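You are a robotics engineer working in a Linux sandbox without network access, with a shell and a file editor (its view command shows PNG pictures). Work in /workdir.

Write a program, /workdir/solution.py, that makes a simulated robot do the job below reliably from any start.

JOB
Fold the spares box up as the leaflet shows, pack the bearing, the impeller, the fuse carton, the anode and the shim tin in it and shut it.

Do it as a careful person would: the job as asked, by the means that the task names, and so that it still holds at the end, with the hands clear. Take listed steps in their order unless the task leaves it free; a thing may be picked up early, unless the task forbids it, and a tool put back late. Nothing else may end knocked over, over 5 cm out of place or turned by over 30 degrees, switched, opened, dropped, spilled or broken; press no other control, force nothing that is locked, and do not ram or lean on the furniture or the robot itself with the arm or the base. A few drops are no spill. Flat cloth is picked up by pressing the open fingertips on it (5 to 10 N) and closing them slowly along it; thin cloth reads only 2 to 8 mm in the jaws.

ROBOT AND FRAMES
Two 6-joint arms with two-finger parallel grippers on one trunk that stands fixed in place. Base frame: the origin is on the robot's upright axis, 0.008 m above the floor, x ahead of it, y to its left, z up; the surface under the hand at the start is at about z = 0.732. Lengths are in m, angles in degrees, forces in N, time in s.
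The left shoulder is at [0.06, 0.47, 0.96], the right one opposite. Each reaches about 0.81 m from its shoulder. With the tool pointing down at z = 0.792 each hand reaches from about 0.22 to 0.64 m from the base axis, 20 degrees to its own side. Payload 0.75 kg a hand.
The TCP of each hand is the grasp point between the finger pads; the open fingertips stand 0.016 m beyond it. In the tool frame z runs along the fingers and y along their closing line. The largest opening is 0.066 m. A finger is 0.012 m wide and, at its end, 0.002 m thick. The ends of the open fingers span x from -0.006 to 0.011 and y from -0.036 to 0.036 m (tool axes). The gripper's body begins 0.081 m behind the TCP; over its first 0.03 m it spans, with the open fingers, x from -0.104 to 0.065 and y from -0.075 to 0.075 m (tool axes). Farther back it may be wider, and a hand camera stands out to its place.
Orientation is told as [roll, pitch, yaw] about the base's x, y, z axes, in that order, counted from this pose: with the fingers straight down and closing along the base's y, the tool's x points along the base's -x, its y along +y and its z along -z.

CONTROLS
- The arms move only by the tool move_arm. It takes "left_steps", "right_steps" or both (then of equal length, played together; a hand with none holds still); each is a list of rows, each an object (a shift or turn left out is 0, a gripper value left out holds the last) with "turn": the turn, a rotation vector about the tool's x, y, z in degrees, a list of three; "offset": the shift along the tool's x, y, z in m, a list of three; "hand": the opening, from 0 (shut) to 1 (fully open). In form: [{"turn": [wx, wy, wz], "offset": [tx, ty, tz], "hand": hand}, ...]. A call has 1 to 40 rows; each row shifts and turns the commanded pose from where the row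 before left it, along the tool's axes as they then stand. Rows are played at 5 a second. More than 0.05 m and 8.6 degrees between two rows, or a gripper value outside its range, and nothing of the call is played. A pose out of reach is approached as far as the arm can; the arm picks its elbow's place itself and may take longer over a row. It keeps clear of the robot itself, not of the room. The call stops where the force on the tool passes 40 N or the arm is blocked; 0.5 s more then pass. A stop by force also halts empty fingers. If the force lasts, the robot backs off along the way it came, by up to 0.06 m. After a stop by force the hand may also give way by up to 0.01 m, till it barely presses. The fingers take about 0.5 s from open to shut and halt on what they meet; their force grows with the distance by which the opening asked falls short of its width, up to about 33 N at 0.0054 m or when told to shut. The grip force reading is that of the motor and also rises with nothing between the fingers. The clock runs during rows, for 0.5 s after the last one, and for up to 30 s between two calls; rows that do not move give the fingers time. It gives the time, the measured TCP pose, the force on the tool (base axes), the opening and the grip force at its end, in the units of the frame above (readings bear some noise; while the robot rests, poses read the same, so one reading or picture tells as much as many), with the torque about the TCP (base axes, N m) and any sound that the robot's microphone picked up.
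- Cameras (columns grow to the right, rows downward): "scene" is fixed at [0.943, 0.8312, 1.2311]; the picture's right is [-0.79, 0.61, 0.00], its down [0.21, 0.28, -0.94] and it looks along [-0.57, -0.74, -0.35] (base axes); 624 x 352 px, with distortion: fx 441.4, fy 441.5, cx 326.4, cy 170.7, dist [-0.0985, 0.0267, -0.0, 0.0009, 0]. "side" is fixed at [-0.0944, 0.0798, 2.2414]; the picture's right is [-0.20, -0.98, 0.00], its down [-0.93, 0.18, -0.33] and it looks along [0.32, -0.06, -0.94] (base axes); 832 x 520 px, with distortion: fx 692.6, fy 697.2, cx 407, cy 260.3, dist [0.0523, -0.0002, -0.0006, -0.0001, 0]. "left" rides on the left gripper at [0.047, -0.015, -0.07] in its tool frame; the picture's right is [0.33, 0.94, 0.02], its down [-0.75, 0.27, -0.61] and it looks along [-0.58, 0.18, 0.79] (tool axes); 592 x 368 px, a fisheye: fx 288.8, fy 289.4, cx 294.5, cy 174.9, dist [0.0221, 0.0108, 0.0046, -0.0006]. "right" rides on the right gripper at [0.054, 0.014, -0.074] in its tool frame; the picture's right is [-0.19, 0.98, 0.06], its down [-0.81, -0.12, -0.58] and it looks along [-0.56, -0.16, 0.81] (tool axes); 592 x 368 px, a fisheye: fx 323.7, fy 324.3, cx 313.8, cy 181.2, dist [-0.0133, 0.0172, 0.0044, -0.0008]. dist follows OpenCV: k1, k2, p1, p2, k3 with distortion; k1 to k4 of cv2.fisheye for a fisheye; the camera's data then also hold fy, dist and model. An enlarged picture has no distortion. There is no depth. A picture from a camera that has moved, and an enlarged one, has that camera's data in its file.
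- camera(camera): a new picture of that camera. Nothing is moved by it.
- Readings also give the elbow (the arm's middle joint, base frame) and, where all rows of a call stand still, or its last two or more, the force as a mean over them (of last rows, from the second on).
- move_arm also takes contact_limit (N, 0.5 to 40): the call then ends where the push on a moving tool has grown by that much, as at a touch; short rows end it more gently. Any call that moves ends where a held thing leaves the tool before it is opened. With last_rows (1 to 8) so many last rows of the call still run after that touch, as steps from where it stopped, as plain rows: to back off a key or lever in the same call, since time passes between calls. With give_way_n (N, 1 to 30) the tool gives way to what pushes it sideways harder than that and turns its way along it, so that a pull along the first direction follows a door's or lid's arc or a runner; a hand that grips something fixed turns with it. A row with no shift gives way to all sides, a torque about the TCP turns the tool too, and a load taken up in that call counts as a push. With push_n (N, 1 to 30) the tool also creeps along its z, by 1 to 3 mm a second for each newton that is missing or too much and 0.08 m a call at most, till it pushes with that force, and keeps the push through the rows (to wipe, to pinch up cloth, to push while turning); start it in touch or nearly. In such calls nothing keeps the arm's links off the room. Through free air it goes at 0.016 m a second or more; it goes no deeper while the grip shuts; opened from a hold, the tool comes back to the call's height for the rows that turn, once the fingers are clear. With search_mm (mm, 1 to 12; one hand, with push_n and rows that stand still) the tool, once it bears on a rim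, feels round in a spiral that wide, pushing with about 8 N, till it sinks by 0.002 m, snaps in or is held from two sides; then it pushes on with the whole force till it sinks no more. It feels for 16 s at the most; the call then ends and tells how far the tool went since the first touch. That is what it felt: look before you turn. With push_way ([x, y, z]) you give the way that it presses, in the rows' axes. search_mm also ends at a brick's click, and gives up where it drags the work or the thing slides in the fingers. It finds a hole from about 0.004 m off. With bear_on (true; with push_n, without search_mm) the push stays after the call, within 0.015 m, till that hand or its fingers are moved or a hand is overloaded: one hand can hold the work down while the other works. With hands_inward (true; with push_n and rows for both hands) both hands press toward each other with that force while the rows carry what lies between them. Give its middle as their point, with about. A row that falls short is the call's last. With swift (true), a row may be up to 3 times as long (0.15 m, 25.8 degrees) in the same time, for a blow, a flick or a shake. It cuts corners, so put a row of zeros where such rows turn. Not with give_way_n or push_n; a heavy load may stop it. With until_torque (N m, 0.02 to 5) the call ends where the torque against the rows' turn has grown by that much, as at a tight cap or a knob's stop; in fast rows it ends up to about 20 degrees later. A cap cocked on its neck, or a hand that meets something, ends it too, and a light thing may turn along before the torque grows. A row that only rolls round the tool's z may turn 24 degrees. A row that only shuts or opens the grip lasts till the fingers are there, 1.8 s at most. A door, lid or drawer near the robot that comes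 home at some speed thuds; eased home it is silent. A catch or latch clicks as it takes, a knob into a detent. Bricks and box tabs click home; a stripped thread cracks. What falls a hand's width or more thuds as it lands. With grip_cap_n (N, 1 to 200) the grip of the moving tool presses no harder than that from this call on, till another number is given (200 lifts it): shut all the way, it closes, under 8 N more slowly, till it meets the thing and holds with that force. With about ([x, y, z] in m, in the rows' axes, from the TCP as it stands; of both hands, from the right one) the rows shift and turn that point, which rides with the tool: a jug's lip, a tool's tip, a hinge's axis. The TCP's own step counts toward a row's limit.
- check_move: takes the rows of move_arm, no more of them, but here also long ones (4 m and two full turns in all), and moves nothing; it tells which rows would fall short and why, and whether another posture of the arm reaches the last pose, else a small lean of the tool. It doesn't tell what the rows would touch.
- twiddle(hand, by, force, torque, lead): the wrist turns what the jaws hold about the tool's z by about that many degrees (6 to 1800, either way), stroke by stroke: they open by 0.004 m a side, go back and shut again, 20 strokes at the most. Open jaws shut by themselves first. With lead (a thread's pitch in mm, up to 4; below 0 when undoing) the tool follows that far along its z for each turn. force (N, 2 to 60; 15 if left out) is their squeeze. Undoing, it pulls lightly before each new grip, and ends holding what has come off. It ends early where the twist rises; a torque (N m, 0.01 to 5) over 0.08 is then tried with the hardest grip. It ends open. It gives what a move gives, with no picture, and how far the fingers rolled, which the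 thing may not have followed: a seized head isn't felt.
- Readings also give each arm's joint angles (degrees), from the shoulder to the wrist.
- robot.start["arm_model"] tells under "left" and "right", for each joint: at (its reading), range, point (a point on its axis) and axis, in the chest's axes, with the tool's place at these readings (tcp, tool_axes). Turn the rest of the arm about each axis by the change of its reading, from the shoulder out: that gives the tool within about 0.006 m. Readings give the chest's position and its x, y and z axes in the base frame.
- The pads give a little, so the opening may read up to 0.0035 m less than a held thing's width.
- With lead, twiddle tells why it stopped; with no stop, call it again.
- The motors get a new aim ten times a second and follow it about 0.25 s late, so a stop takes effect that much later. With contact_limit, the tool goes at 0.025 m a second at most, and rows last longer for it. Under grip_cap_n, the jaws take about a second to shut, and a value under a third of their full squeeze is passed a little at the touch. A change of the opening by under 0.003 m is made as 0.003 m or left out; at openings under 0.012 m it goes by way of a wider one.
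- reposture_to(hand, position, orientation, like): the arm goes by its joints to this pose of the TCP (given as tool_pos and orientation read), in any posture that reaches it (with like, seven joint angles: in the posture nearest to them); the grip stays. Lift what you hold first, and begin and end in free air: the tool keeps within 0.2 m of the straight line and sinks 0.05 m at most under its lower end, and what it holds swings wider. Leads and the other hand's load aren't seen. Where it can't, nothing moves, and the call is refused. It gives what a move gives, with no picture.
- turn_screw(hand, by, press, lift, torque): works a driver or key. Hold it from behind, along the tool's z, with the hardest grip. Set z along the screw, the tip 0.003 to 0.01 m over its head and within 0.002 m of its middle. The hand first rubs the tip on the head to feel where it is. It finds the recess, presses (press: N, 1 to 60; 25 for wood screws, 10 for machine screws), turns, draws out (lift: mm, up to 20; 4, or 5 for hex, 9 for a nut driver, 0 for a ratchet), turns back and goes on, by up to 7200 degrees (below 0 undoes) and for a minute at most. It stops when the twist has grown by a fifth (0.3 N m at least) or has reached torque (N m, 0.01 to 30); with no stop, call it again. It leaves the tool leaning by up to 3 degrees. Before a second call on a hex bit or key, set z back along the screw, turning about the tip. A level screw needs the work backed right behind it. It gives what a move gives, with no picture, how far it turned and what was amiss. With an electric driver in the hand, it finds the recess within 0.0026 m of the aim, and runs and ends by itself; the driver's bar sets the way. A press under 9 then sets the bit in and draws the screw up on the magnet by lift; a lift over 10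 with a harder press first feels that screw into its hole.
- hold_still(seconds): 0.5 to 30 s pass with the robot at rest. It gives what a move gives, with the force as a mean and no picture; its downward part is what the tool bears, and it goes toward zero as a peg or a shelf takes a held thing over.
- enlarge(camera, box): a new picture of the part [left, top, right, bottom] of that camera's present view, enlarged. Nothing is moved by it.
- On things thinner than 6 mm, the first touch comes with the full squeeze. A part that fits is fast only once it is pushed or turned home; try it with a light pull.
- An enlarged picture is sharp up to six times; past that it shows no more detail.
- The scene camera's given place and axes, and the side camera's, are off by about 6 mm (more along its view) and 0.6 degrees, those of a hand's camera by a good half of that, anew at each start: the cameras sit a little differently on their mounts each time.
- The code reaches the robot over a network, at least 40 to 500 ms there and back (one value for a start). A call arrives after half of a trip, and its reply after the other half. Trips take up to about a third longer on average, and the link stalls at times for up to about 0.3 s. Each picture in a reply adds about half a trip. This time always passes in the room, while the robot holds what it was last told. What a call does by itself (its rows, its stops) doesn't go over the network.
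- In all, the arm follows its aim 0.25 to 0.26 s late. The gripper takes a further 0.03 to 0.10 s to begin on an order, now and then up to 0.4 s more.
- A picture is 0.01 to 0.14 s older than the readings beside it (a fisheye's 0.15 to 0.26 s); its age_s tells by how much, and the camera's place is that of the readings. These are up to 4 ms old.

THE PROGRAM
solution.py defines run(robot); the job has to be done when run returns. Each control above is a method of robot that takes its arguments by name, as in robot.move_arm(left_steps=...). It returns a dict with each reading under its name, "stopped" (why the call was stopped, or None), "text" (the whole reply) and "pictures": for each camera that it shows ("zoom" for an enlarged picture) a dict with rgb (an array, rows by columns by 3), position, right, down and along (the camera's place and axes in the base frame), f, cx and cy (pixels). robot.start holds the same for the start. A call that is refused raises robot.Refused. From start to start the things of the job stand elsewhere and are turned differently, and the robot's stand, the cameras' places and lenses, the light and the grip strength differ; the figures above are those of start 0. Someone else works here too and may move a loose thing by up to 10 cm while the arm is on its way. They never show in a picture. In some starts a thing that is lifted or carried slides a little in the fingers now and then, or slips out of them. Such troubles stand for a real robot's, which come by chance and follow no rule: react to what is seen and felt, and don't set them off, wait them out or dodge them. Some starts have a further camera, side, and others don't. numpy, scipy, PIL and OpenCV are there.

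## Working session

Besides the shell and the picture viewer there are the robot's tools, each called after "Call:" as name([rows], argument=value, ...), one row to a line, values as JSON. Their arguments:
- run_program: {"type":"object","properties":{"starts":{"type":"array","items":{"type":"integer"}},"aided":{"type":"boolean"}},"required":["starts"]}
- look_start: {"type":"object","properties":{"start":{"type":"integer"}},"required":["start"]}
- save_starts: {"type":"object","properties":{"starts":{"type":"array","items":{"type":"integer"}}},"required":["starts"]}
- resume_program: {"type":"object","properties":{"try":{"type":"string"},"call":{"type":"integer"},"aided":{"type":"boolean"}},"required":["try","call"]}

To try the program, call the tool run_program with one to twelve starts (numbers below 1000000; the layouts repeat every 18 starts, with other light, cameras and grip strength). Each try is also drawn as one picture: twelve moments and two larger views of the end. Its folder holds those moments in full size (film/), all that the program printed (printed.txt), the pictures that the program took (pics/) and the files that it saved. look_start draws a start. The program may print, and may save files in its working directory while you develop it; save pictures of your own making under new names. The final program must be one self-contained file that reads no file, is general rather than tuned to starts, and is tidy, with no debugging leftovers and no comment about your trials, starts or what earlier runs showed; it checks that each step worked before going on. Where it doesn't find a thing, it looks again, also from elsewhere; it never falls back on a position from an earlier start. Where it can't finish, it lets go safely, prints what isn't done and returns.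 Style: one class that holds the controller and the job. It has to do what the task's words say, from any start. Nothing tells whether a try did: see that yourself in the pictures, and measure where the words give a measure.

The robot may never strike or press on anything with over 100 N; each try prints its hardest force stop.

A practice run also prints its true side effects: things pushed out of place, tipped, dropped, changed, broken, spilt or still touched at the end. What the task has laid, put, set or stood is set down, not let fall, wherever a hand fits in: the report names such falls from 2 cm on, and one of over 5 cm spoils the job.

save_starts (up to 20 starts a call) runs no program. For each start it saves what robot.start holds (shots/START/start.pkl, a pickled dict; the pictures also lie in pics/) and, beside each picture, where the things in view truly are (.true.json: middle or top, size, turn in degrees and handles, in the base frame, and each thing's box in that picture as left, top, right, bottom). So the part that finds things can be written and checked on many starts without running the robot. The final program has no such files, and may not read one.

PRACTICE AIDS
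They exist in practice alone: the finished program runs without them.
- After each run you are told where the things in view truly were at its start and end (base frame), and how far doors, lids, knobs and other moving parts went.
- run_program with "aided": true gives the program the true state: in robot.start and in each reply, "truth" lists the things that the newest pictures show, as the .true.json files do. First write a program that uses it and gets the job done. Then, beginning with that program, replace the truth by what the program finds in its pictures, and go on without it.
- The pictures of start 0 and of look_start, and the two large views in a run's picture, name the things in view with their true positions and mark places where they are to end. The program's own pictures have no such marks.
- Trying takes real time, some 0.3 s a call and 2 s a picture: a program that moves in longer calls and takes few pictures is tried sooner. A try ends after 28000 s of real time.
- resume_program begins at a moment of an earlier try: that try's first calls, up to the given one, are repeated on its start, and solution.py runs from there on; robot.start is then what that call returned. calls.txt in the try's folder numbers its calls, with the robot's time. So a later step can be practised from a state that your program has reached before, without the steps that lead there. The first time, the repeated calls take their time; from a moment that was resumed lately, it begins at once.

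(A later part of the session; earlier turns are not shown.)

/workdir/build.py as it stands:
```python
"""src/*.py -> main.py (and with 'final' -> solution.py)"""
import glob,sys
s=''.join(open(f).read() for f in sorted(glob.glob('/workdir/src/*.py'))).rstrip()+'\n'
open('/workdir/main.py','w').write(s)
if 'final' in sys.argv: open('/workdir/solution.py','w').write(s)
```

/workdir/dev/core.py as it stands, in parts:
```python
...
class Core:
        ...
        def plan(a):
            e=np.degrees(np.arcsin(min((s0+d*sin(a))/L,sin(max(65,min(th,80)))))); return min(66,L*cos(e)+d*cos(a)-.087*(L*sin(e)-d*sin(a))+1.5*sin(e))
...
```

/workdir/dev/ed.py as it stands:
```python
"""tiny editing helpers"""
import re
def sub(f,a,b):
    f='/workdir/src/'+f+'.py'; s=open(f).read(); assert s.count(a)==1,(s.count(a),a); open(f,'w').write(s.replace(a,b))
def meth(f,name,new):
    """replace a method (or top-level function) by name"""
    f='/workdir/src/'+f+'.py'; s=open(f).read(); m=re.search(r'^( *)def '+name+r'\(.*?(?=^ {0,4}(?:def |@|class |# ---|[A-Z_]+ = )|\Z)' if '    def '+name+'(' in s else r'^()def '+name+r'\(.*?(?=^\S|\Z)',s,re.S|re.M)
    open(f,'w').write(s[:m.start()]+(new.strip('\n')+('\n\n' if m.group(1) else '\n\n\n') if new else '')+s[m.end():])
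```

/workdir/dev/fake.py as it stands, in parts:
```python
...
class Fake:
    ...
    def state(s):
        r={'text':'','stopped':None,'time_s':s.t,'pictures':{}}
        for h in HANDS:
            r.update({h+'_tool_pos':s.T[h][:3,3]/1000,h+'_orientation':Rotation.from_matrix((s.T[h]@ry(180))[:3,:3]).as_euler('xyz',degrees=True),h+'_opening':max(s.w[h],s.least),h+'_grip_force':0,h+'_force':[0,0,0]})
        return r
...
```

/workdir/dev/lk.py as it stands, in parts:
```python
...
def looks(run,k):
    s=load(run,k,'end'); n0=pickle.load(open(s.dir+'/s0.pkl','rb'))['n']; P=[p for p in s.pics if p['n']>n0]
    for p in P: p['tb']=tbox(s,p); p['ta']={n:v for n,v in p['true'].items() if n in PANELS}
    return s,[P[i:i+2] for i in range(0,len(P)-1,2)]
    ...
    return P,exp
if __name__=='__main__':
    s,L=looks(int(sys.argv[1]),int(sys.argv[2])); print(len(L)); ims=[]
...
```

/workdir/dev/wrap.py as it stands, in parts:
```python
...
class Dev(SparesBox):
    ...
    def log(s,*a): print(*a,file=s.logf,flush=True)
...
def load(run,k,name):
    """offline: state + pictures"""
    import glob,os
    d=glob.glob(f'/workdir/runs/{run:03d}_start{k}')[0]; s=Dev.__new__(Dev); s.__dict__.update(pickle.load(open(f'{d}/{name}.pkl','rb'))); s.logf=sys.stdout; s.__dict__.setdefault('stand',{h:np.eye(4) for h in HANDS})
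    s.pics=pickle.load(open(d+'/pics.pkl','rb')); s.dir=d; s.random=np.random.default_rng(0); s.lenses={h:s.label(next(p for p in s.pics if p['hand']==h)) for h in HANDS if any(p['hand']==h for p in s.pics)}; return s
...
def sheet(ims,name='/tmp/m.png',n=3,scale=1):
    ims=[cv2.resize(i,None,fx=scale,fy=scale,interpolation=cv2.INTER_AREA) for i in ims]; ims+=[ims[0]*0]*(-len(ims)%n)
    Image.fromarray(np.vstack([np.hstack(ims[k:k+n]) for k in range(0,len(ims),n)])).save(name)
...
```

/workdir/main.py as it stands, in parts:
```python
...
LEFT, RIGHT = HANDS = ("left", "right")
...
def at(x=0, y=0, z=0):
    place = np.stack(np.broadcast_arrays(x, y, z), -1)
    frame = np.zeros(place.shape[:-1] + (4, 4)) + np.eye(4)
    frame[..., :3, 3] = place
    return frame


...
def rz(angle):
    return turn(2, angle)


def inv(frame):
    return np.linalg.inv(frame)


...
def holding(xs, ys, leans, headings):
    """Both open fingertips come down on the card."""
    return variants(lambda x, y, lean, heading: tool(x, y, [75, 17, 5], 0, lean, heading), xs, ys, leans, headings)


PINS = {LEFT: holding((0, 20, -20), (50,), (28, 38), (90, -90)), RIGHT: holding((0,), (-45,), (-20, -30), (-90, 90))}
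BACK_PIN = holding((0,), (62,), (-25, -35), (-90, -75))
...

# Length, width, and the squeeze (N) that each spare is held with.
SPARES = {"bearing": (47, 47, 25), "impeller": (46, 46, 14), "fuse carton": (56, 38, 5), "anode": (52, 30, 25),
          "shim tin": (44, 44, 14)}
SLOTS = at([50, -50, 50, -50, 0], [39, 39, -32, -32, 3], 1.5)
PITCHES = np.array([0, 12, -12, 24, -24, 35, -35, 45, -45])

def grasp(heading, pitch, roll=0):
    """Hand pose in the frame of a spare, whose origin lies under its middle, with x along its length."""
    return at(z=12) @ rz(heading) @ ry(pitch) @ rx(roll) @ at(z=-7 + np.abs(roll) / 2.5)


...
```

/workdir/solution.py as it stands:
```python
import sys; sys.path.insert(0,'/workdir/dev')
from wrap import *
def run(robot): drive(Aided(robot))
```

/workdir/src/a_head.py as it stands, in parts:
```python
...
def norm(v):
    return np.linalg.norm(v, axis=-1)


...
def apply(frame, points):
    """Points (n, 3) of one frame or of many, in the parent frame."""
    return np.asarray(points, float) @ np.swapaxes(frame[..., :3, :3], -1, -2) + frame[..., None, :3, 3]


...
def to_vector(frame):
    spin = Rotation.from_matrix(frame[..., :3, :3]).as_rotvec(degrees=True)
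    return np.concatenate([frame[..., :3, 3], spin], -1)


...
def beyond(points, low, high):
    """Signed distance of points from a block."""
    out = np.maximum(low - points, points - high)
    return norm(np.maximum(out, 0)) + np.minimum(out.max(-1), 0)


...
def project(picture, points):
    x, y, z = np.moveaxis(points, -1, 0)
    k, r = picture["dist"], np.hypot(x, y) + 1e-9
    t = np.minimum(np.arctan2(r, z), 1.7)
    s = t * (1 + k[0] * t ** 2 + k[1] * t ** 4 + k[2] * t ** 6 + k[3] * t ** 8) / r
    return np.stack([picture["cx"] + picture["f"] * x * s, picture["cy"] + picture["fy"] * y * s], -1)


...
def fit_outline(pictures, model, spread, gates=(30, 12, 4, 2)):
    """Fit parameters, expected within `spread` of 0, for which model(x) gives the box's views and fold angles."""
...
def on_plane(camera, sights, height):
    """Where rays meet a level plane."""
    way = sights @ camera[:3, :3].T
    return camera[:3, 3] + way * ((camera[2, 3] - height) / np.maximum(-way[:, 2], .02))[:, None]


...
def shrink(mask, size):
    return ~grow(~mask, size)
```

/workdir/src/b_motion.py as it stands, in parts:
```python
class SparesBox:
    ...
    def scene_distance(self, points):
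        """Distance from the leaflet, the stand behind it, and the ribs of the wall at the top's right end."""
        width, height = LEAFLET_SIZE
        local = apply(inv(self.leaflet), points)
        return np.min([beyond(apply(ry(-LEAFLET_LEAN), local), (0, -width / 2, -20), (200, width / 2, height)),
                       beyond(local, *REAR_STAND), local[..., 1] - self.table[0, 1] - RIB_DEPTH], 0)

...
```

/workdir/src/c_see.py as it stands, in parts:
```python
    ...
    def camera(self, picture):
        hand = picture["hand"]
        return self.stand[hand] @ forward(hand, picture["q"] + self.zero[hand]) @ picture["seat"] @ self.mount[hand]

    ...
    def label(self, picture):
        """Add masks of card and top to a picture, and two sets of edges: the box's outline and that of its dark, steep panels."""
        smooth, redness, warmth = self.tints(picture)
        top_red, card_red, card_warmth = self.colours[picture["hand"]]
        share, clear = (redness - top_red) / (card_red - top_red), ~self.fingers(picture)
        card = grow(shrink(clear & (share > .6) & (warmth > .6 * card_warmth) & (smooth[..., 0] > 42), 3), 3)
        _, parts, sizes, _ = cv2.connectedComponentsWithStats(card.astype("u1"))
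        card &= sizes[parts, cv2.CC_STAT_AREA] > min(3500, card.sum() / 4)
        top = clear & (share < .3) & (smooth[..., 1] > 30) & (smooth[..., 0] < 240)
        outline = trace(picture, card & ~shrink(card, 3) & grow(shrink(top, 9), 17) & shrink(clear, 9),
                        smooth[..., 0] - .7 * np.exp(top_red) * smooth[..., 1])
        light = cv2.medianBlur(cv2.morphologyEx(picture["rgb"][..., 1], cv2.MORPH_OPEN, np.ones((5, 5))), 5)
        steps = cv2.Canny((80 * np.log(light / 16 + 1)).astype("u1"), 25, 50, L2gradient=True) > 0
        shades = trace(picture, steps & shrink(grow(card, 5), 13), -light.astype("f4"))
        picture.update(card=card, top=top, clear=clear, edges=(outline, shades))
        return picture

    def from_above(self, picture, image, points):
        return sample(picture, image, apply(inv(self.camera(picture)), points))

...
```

View /tmp/m.png

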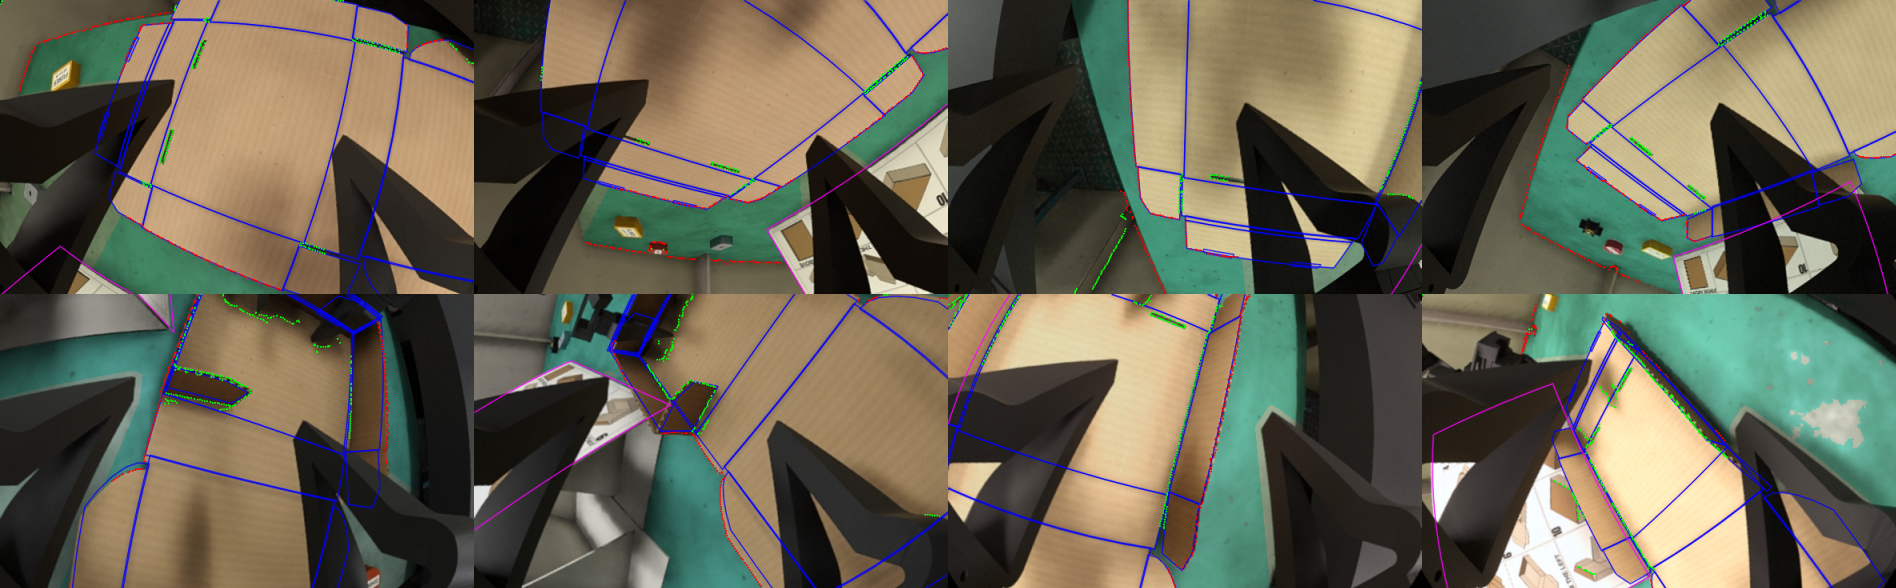

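```bash
cd /workdir/dev; cat > e_.py <<'EOF'
from ed import *
sub('c_see','''        light = cv2.medianBlur(''','''        if self.table is not None:
            places = apply(inv(self.leaflet), on_plane(self.camera(picture), outline[:, 0], self.box[2, 3]))
            outline = outline[(places[:, :2] > self.table[0] + (12, 30)).all(1)]
        light = cv2.medianBlur(''')
EOF
python3 e_.py; cd ..; python3 build.py; cd dev; cat > t.py <<'EOF'
from lk import *
for run,k in((66,14),(66,9),(66,1),(63,3)):
  s,L=looks(run,k)
  for i in range(len(L)):
    for p in L[i]:
        if p['hand']==RIGHT and i%4: continue
        s.label(p); g=inv(s.camera(p))@p['tb']; ta={**p['angles'],**p['ta']}
        x=fit_outline([p],lambda v:([g@at(*v[:3])@rz(v[3])],ta),np.array([5,5,5,1]))[0]
        print(f"{i}{p['hand'][0]}",x[:3].round().astype(int),end=' ')
        if norm(x[:3])>6: print('q',p['q'].round().astype(int),p['tt']['spares box']['tilt'],end=' ')
  print()
EOF
python3 t.py
```

```text
0r [0 0 0] 0r [ 0 -1  0] 4r [1 0 1] 4r [ 2 -1  0] 8r [ 1 -1  0] 8r [ 1 -2 -1] 12r [ 2  0 -1] 12r [1 0 1] 15l [ 0 -3  9] q [-22  51  57 -46  79 -86] 5 15l [-8  6 15] q [-15  33  91 -56  71  16] 5 16l [-1 -1  3] 16l [-1 -2  3] 17l [-2  0 -3] 17l [-1  0 -2] 
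0r [-1  0  0] 0r [ 1 -1 -1] 4r [ 0  2 -1] 4r [ 0 -2 -1] 8r [ 1 -1 -1] 8r [ 1 -2 -2] 12r [ 0  0 -2] 12r [  0 -11  -2] q [ 12  28 121  72  68   0] 0 15l [ 0 -1 10] q [ -36   36   85  -47   49 -100] 4 15l [-2 -2  6] q [-38  19 116 -77  33  12] 3 16r [ 0  0 -2] 16r [  1 -10   1] q [ 26  20 128  82  52 -21] 0 17l [0 0 2] 17l [ 1 -2  2] 
0r [0 0 0] 0r [ 0 -1  0] 4l [0 1 0] 4l [0 0 0] 7l [ 0  0 -1] 7l [0 0 0] 8r [-1  1  0] 8r [0 0 0] 12r [ 1 -1 -1] 12r [ 1  0 -2] 16r [0 1 0] 16r [  0 -10   1] q [ 30  24 145 154  57  18] 0 18l [ 1 -4  8] q [ -40   39   80  -49   53 -104] 4 18l [-5  3 11] q [-38  24 112 -77  43  11] 4 20r [ 1 -1  0] 20r [-1  0 -1] 21l [ 0  0 -1] 21l [ 1  0 -2] 
0l [1 0 1] 0l [-1 -1  0] 1l [-2  0  0] 1l [-1  1  0] 2l [0 1 1] 2l [ 1  0 -1] 4r [ 0 -1 -1] 4r [ 1 -2 -1] 6l [0 1 1] 6l [ 0 -1  1] 8r [ 1 -1 -1] 8r [ 1 -2 -2] 12r [ 1  0 -1] 12r [ 0 -3  0] 
```

```bash
cd /workdir/dev; cat > e_.py <<'EOF'
from ed import *
sub('a_strokes','RIGHT: holding((0,), (-45,), (-20, -30), (-90, 90))','RIGHT: holding((0,), (-20,), (-15, -24), (-90, 90))')
EOF
python3 e_.py; cd ..; python3 build.py; cd dev; cat > t.py <<'EOF'
from lk import *
ims=[]
for k in(1,6,14):
    s=load(66,k,'s0'); P=[p for p in s.pics if p['n']<=s.n]; ims+=[p['rgb'] for p in P[-6:]]
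    print(k,{n:apply(inv(s.leaflet),[v[:3,3]])[0,:2].round().astype(int).tolist() for n,v in s.spares.items()})
for n in SPARES: print(s.tt[n])
print([n for n in s.tt if not n.startswith('spares box')])
sheet(ims,n=3,scale=.9)
EOF
python3 t.py
```

```text
1 {'bearing': [-113, -233], 'impeller': [33, -266], 'fuse carton': [-59, 310], 'anode': [96, 303], 'shim tin': [-93, -330]}
6 {'bearing': [-269, -222], 'impeller': [-31, 473], 'fuse carton': [-113, -199], 'anode': [-128, -274], 'shim tin': [60, 311]}
14 {'bearing': [-136, 340], 'impeller': [-29, -377], 'fuse carton': [-128, -312], 'anode': [-48, -282], 'shim tin': [-188, 396]}
{'name': 'bearing', 'centre': [0.356, 0.142, 0.748], 'size': [0.047, 0.047, 0.021], 'yaw': 124.0, 'tilt': 0, 'foot_top_z': [0.737, 0.758]}
{'name': 'impeller', 'centre': [0.533, -0.561, 0.748], 'size': [0.052, 0.045, 0.021], 'yaw': 11.0, 'tilt': 0, 'foot_top_z': [0.737, 0.758]}
{'name': 'fuse carton', 'centre': [0.428, -0.506, 0.747], 'size': [0.056, 0.038, 0.02], 'yaw': -129.0, 'tilt': 0, 'foot_top_z': [0.737, 0.757]}
{'name': 'anode', 'centre': [0.505, -0.468, 0.747], 'size': [0.052, 0.03, 0.019], 'yaw': -39.0, 'tilt': 0, 'foot_top_z': [0.737, 0.756]}
{'name': 'shim tin', 'centre': [0.299, 0.193, 0.748], 'size': [0.044, 0.044, 0.02], 'yaw': -72.0, 'tilt': 0, 'foot_top_z': [0.738, 0.758]}
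['bearing', 'impeller', 'fuse carton', 'anode', 'shim tin', 'leaflet']
```

View /tmp/m.png

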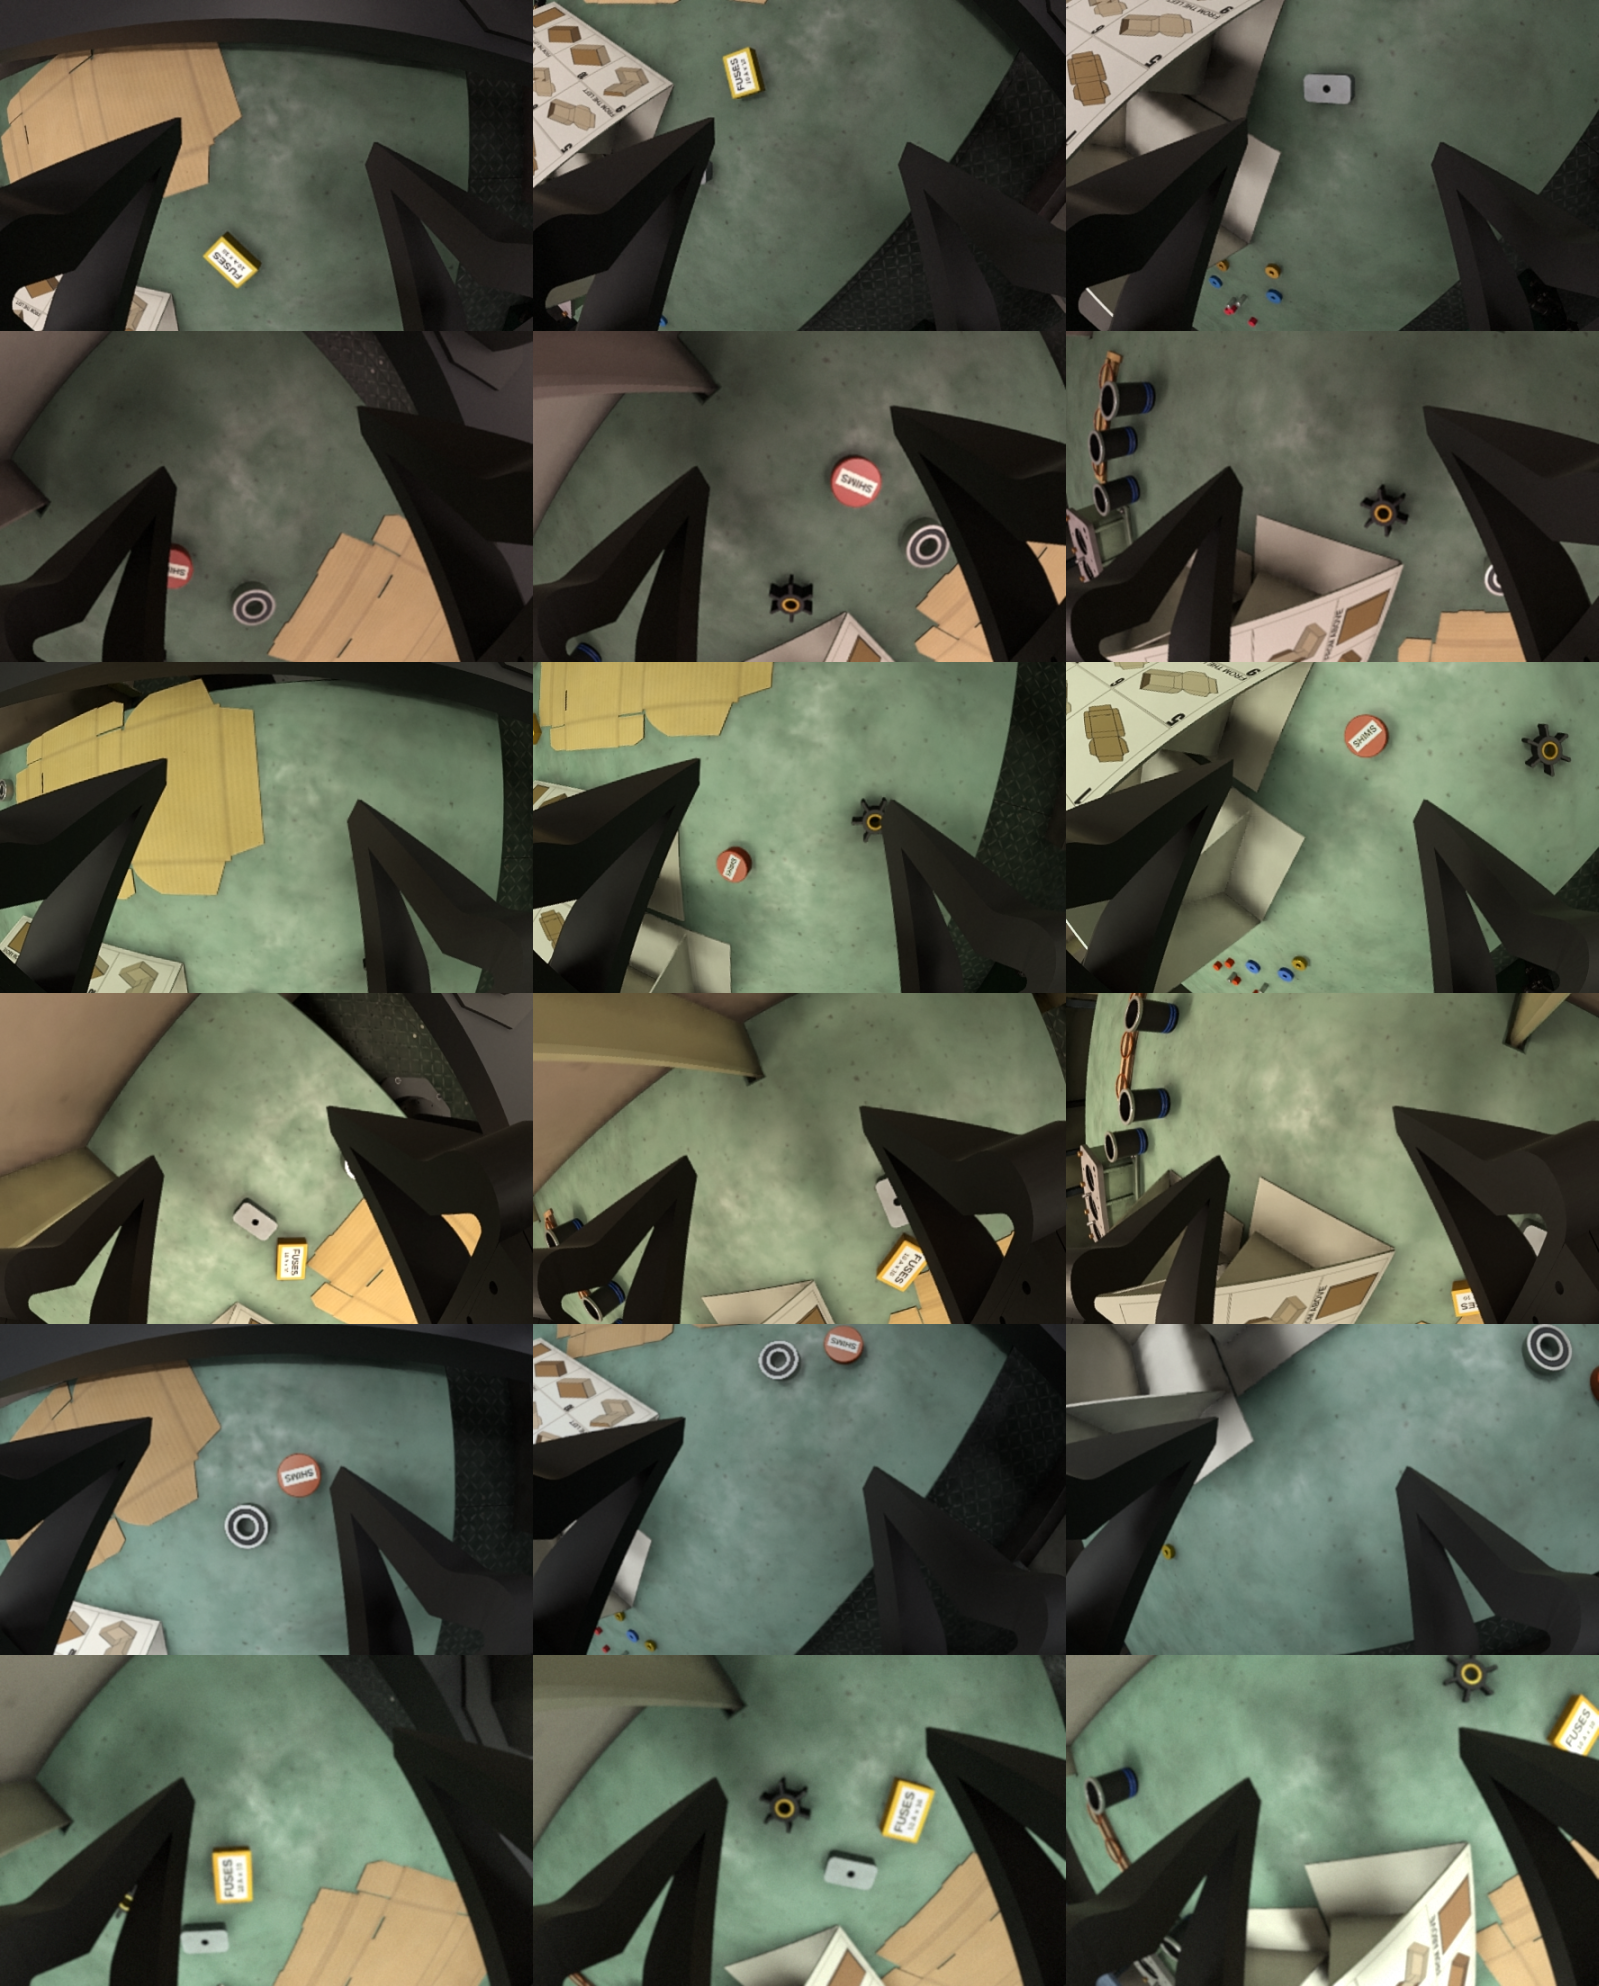

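```bash
cd /workdir/dev; cat > sp.py <<'EOF'
from lk import *
SETS=[(60,k) for k in(0,3,8,9)]+[(61,k) for k in(1,2,4,5,6,7,10,11,12)]+[(62,13)]+[(66,k) for k in(1,6,9,14)]
def data(run,k):
    s=load(run,k,'s0')
    if run<62:
        import plan; st=plan.state(k); s.__dict__.update(st)
    P=[s.label(p) for p in s.pics if p['n']<=s.n or run==61]
    return s,P
def truth(s,p,n):
    t=p['tt'].get(n); return None if t is None else s.corr@at(*1000*np.array(t['centre'][:2]),s.box[2,3]-1.5)@rz(t['yaw'])
def feat(p):
    g=np.log(p['rgb'].astype('f4')+12); return np.stack([g[...,1],g[...,0]-g[...,1],g[...,2]-g[...,1]],-1)
if __name__=='__main__':
    o=np.arange(-34,34.1,.5); G=np.stack(np.broadcast_arrays(o,o[:,None],20.5),-1); A={n:[] for n in SPARES}
    for r in SETS:
        s,P=data(*r)
        for p in P:
            for n in SPARES:
                T=truth(s,p,n)
                if T is None: continue
                c=apply(inv(T),[s.camera(p)[:3,3]])[0]
                if norm(c)>380 or c[2]/norm(c)<.7 or s.from_above(p,p['clear'],apply(T,G[::8,::8])).min()<.9: continue
                f=feat(p); a=np.stack([s.from_above(p,f[...,i],apply(T,G)) for i in range(3)],-1); A[n].append(a-np.median(a[norm(G[...,:2])>36],0))
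    ims=[]
    for n in SPARES:
        m=np.median(A[n],0); print(n,len(A[n]),'x:',' '.join(f"{i}:{m[68,68+2*i,0]:.1f},{m[68,68+2*i,1]:.2f},{m[68,68+2*i,2]:.2f}".replace('0.','.') for i in (0,3,7,9,12,16,19,21,23,25,27,30)))
        ims.append(np.clip(np.exp(np.stack([m[...,0]+m[...,1],m[...,0],m[...,0]+m[...,2]],-1))*[95,120,100]-12,0,255).astype('u1'))
    sheet([cv2.resize(i,None,fx=2.5,fy=2.5) for i in ims],n=5); pickle.dump(A,open('/tmp/A.pkl','wb'))
EOF
python3 sp.py
```

```text
Traceback (most recent call last):
  File "/workdir/dev/sp.py", line 16, in <module>
    s,P=data(*r)
        ~~~~^^^^
  File "/workdir/dev/sp.py", line 4, in data
    s=load(run,k,'s0')
  File "/workdir/dev/wrap.py", line 92, in load
    s.pics=pickle.load(open(d+'/pics.pkl','rb')); s.dir=d; s.random=np.random.default_rng(0); s.lenses={h:s.label(next(p for p in s.pics if p['hand']==h)) for h in HANDS if any(p['hand']==h for p in s.pics)}; return s
                                                                                                          ~~~~~~~^^^^^^^^^^^^^^^^^^^^^^^^^^^^^^^^^^^^^^^^^
  File "/workdir/main.py", line 883, in label
    outline = outline[(places[:, :2] > self.table[0] + (12, 30)).all(1)]
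                                       ~~~~~~~~~~~~~~^~~~~~~~~~
ValueError: operands could not be broadcast together with shapes (3,) (2,) 
```

View /tmp/m.png

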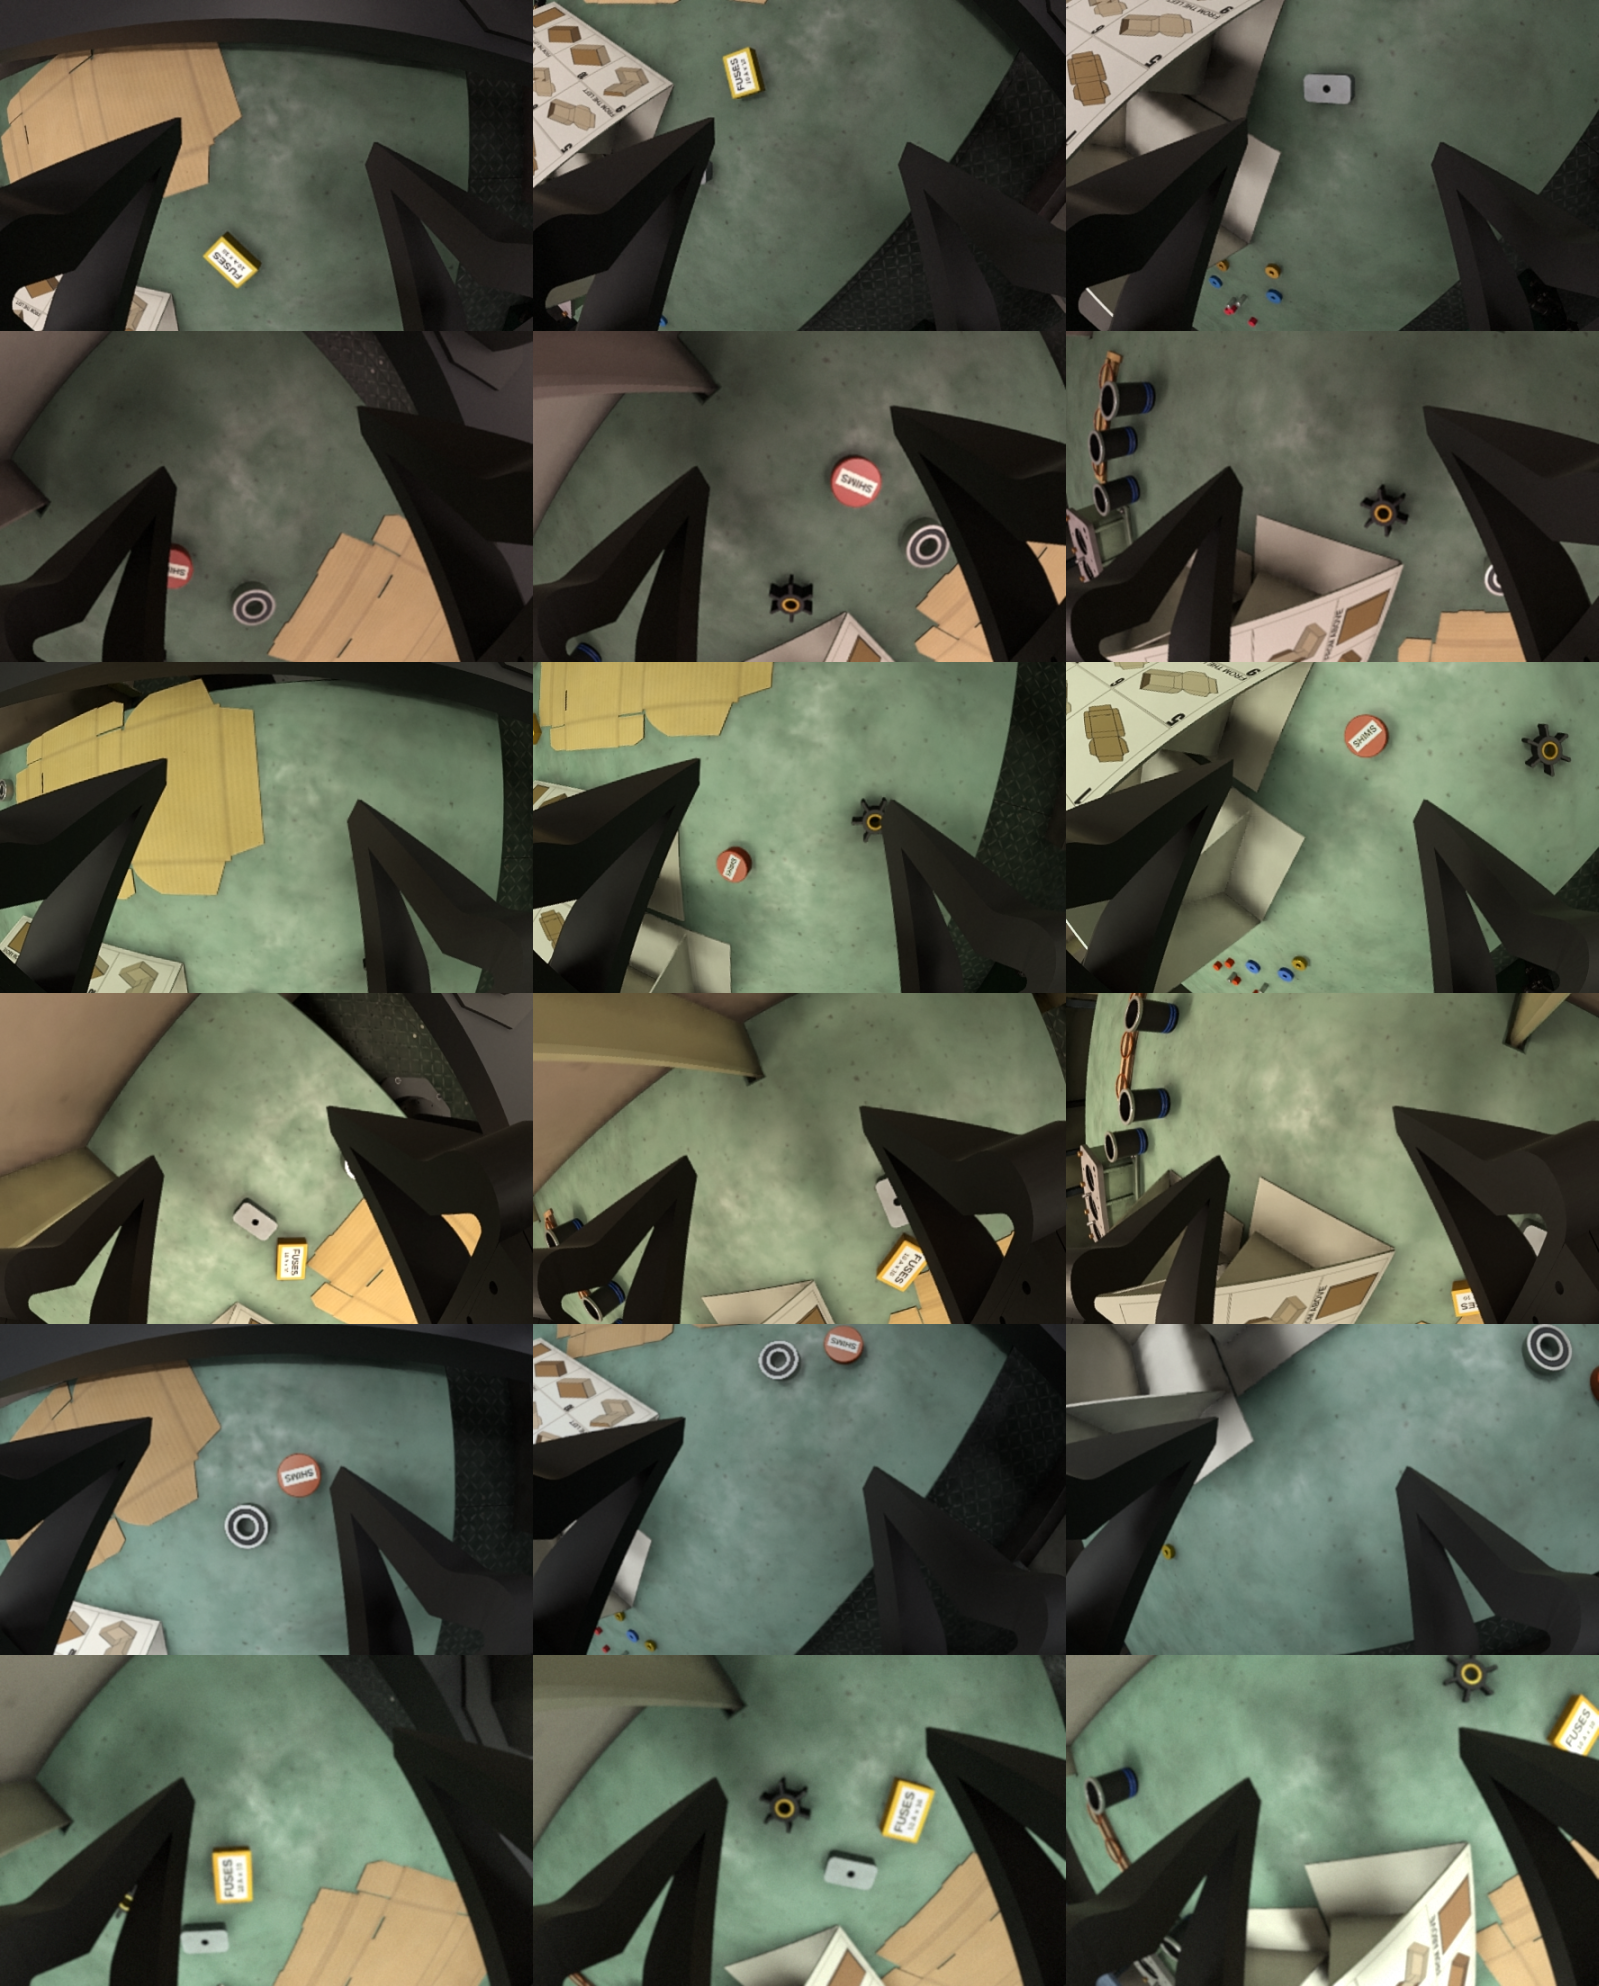

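```bash
cd /workdir/dev; sed -i "s/s.dir=d; s.random=/s.dir=d; s.table=None if run<62 else s.table; s.random=/" wrap.py; rm -f /tmp/m.png; python3 sp.py
```

```text
bearing 17 x: 0:-.7,.05,.03 3:-.7,.05,.03 7:-.8,.07,.02 9:-.5,.12,.04 12:.3,.15,.11 16:-.6,.16,.13 19:-.3,.15,.12 21:.3,.14,.11 23:.2,.12,.09 25:-.3,.04,.02 27:-.3,.01,.01 30:-.2,.01,.01
impeller 22 x: 0:-1.4,.24,-.39 3:-1.3,.29,-.35 7:-.0,.27,-.47 9:-.1,.23,-.29 12:-.6,.16,.06 16:-.8,.15,.09 19:-.8,.11,.07 21:-.8,.11,.07 23:-.7,.10,.07 25:-.6,.07,.03 27:-.3,.02,.01 30:-.0,.01,.00
fuse carton 19 x: 0:.5,.12,.11 3:.4,.12,.12 7:.4,.13,.11 9:.4,.12,.10 12:.6,.12,.11 16:.5,.12,.11 19:.4,.13,.11 21:.6,.12,.10 23:.6,.14,-.01 25:.4,.19,-.38 27:.3,.23,-.54 30:-.1,.07,-.14
anode 25 x: 0:-1.5,.09,.11 3:-1.1,.10,.09 7:.3,.11,.12 9:.3,.11,.12 12:.3,.11,.12 16:.3,.10,.12 19:.3,.11,.12 21:.3,.11,.12 23:.3,.10,.12 25:.2,.10,.12 27:-.0,.05,.07 30:-.2,.01,.02
shim tin 21 x: 0:.3,.12,.07 3:.1,.13,.07 7:.1,.13,.08 9:.3,.12,.07 12:.2,.12,.10 16:.5,.18,.12 19:-.2,.48,.05 21:-.2,.51,.00 23:-.2,.25,-.01 25:-.1,.03,-.01 27:-.1,.01,.00 30:-.1,.00,.00
```

View /tmp/m.png

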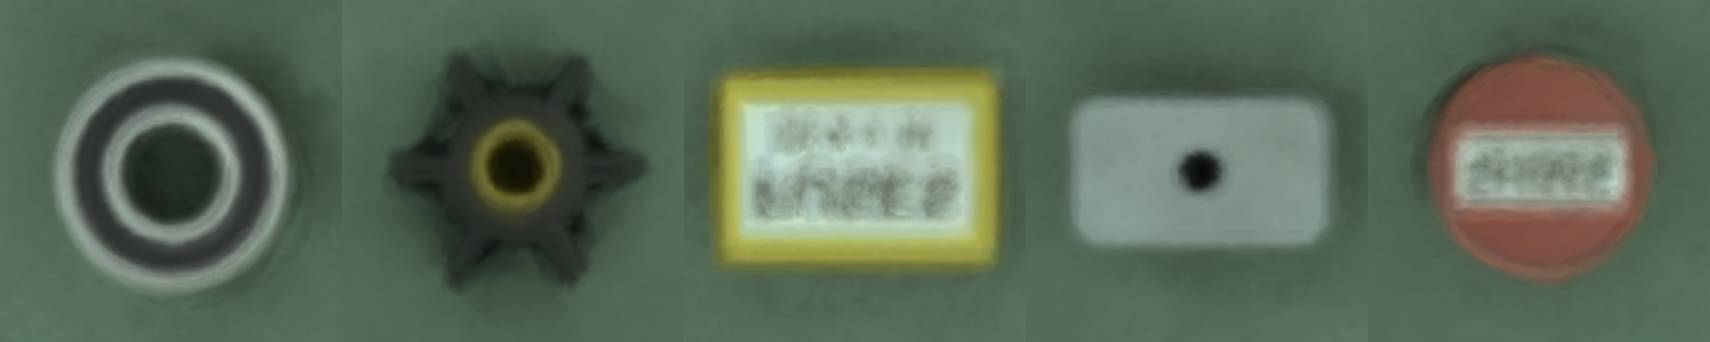

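```bash
cd /workdir/dev; cat > e_.py <<'EOF'
from ed import *
sub('a_strokes','''# Length, width, and the squeeze (N) that each spare is held with.''','''# ---------------------------------------------------------------- the spares

# Length, width, and the squeeze (N) that each spare is held with.''')
sub('a_strokes','''SLOTS = at([50''','''SPARE_HEIGHT = 20
# Tints as logarithms: brightness, red against green, blue against green.
STEEL, RUBBER, YELLOW, RED, HOLE, GROUND = ((.35, .13, .12), (-.75, .14, .1), (.25, .25, -.55), (-.2, .5, 0),
                                            (-1.4, .15, -.1), (-.2, .1, -.08))
# The top faces, as rounded bars (half length, half width, corner radius, direction, tint) painted over each other.
FACES = {"bearing": [(r, r, r, 0, tint) for r, tint in ((23.5, STEEL), (19.5, RUBBER), (13.5, STEEL), (10, RUBBER))],
         "impeller": [*[(26, 3.5, 2, a, RUBBER) for a in (0, 60, 120)],
                      *[(r, r, r, 0, tint) for r, tint in ((16, RUBBER), (9, YELLOW), (5.5, HOLE))]],
         "fuse carton": [(28, 19, 1, 0, YELLOW), (23, 13.5, 1, 0, STEEL)],
         "anode": [(26, 15, 5, 0, STEEL), (4, 4, 4, 0, HOLE)],
         "shim tin": [(22, 22, 22, 0, RED), (17.5, 7.5, 1, 0, STEEL)]}
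SLOTS = at([50''')
sub('a_strokes','''def grasp(''','''def likeness(image, name, angle, cell):
    """How well the top face of a spare, turned by that angle, matches a map of tints at each of its cells; 1 at best."""
    offsets = cell * np.arange(-(36 // cell), 36 // cell + 1)
    points = np.stack(np.broadcast_arrays(offsets, offsets[:, None], 0), -1)
    face, mask = np.zeros(points.shape) + GROUND, np.zeros(points.shape[:2])
    for length, width, radius, direction, tint in FACES[name]:
        half = np.array([length, width]) - radius
        distance = beyond(apply(rz(-angle - direction), points)[..., :2], -half, half) - radius
        face += np.clip(.5 - distance / 2.5, 0, 1)[..., None] * (tint - face)
        mask = np.maximum(mask, np.clip(2.5 - distance / 2, 0, 1))
    mask /= mask.sum()
    face = (face - np.tensordot(mask, face, 2)) * TINT_WEIGHT
    image = (image * TINT_WEIGHT).astype("f4")
    common = sum(cv2.filter2D(image[..., i], -1, mask * face[..., i]) for i in range(3))
    variance = cv2.filter2D((image ** 2).sum(2), -1, mask) - (cv2.filter2D(image, -1, mask) ** 2).sum(2)
    return 2 * common / (variance + np.sum(mask * (face ** 2).sum(2)))


def grasp(''')
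sub('a_strokes','''# The top faces,''','''TINT_WEIGHT = np.array([1, 2.5, 1.5])
# The top faces,''')
open('/workdir/src/d_look.py','a').write('''    def detect(self, picture, name):
        """The best match for a spare in a picture: its likeness and its place."""
        logs = np.log(cv2.GaussianBlur(picture["rgb"].astype("f4"), (0, 0), .6) + 12)
        tints = logs[..., 1], logs[..., 0] - logs[..., 1], logs[..., 2] - logs[..., 1]
        camera, height = self.camera(picture), self.box[2, 3] - 1.5
        place = at(*(camera[:2, 3] + 150 * camera[:2, 2]), height)
        for cell, half, angles in ((2.5, 320, np.arange(0, 180, 15)), (1, 44, np.arange(-9, 10, 3)), (.5, 38, (-1, 0, 1))):
            offsets = np.arange(-half, half + .1, cell)
            points = apply(place, np.stack(np.broadcast_arrays(offsets, offsets[:, None], SPARE_HEIGHT), -1))
            pixels = project(picture, apply(inv(camera), points)).astype("f4")
            image = cv2.remap(np.dstack(tints), pixels, None, cv2.INTER_LINEAR, borderMode=cv2.BORDER_REPLICATE)
            possible = self.from_above(picture, shrink(picture["clear"], 15), points) * (self.scene_distance(points) > -45)
            scores = np.array([likeness(image, name, angle, cell) for angle in angles]) * possible
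            index, row, column = np.unravel_index(scores.argmax(), scores.shape)
            place = place @ at(offsets[column], offsets[row]) @ rz(angles[index])
        return scores.max(), place

''')
EOF
python3 e_.py; cd ..; python3 build.py; cd dev; cat > sp2.py <<'EOF'
from sp import *
R=[]
for r in SETS[int(sys.argv[1])::2]:
    s,P=data(*r)
    for i,p in list(enumerate(P))[-9:]:
        for n in SPARES:
            T=truth(s,p,n)
            if T is None: continue
            t=time.time(); sc,pl=s.detect(p,n); e=to_vector(inv(T)@pl); per={'bearing':1e-3,'impeller':60}.get(n,180)
            c=apply(inv(T),[s.camera(p)[:3,3]])[0]; vis=s.from_above(p,p['clear'],apply(T,[(x,y,20) for x in(-20,0,20) for y in(-15,0,15)])).mean()*(norm(c)<420)*(c[2]/norm(c)>.6)
            R.append((*r,i,list(SPARES).index(n),sc,norm(e[:2]),(e[5]+per/2)%per-per/2,vis,time.time()-t,*apply(inv(s.leaflet),[pl[:3,3]])[0,:2]))
np.save(f'/tmp/R{sys.argv[1]}.npy',R)
EOF
cat > sp3.py <<'EOF'
from wrap import *
R=np.vstack([np.load(f'/tmp/R{i}.npy') for i in(0,1)]); np.set_printoptions(precision=2); print('t',R[:,8].mean())
for j,n in enumerate(SPARES):
    r=R[R[:,3]==j]; hit=r[:,5]<6; v=r[:,7]>.95; f=r[~hit]; f=f[np.argsort(-f[:,4])[:4]]
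    print(n,'vis',v.sum(),'missed',(v&~hit).sum(),'true',np.percentile(r[hit&v,4],[0,10,50]),'err',np.percentile(r[hit&v,5],[50,100]),np.abs(r[hit&v,6]).max().round(1),'false',[f'{x[4]:.2f}@{x[0]:.0f},{x[1]:.0f},{x[2]:.0f} d{x[5]:.0f} ({x[9]:.0f},{x[10]:.0f})' for x in f])
EOF
export OMP_NUM_THREADS=1;(python3 sp2.py 0 &  python3 sp2.py 1; wait); python3 sp3.py
```

```text
t 0.5149306571042096
bearing vis 19 missed 0 true [0.7  0.78 0.83] err [1.42 2.44] 0.0 false ['0.38@61,5,26 d1109 (-381,720)', '0.34@66,14,23 d596 (-87,-254)', '0.34@60,0,24 d536 (-27,-238)', '0.33@61,2,33 d334 (-109,561)']
impeller vis 30 missed 0 true [0.24 0.31 0.47] err [2.11 4.43] 24.0 false ['0.30@60,3,27 d810 (432,266)', '0.28@60,0,29 d339 (279,-70)', '0.27@66,14,23 d37 (-54,-350)', '0.27@61,7,23 d37 (-22,431)']
fuse carton vis 27 missed 0 true [0.52 0.6  0.72] err [1.89 3.56] 2.0 false ['0.47@61,4,30 d9 (17,-317)', '0.42@61,11,22 d189 (87,-191)', '0.40@66,1,30 d485 (40,-165)', '0.40@61,4,26 d723 (-52,409)']
anode vis 28 missed 0 true [0.62 0.76 0.85] err [1.98 5.07] 1.7 false ['0.45@61,10,28 d584 (55,153)', '0.43@60,8,28 d892 (-331,574)', '0.43@61,2,32 d510 (65,203)', '0.43@61,5,28 d589 (200,253)']
shim tin vis 24 missed 0 true [0.52 0.56 0.75] err [2.17 4.9 ] 1.2 false ['0.53@61,5,22 d365 (41,-26)', '0.50@60,0,25 d466 (15,18)', '0.41@61,5,27 d1087 (-88,728)', '0.41@61,11,26 d1129 (-148,705)']
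```

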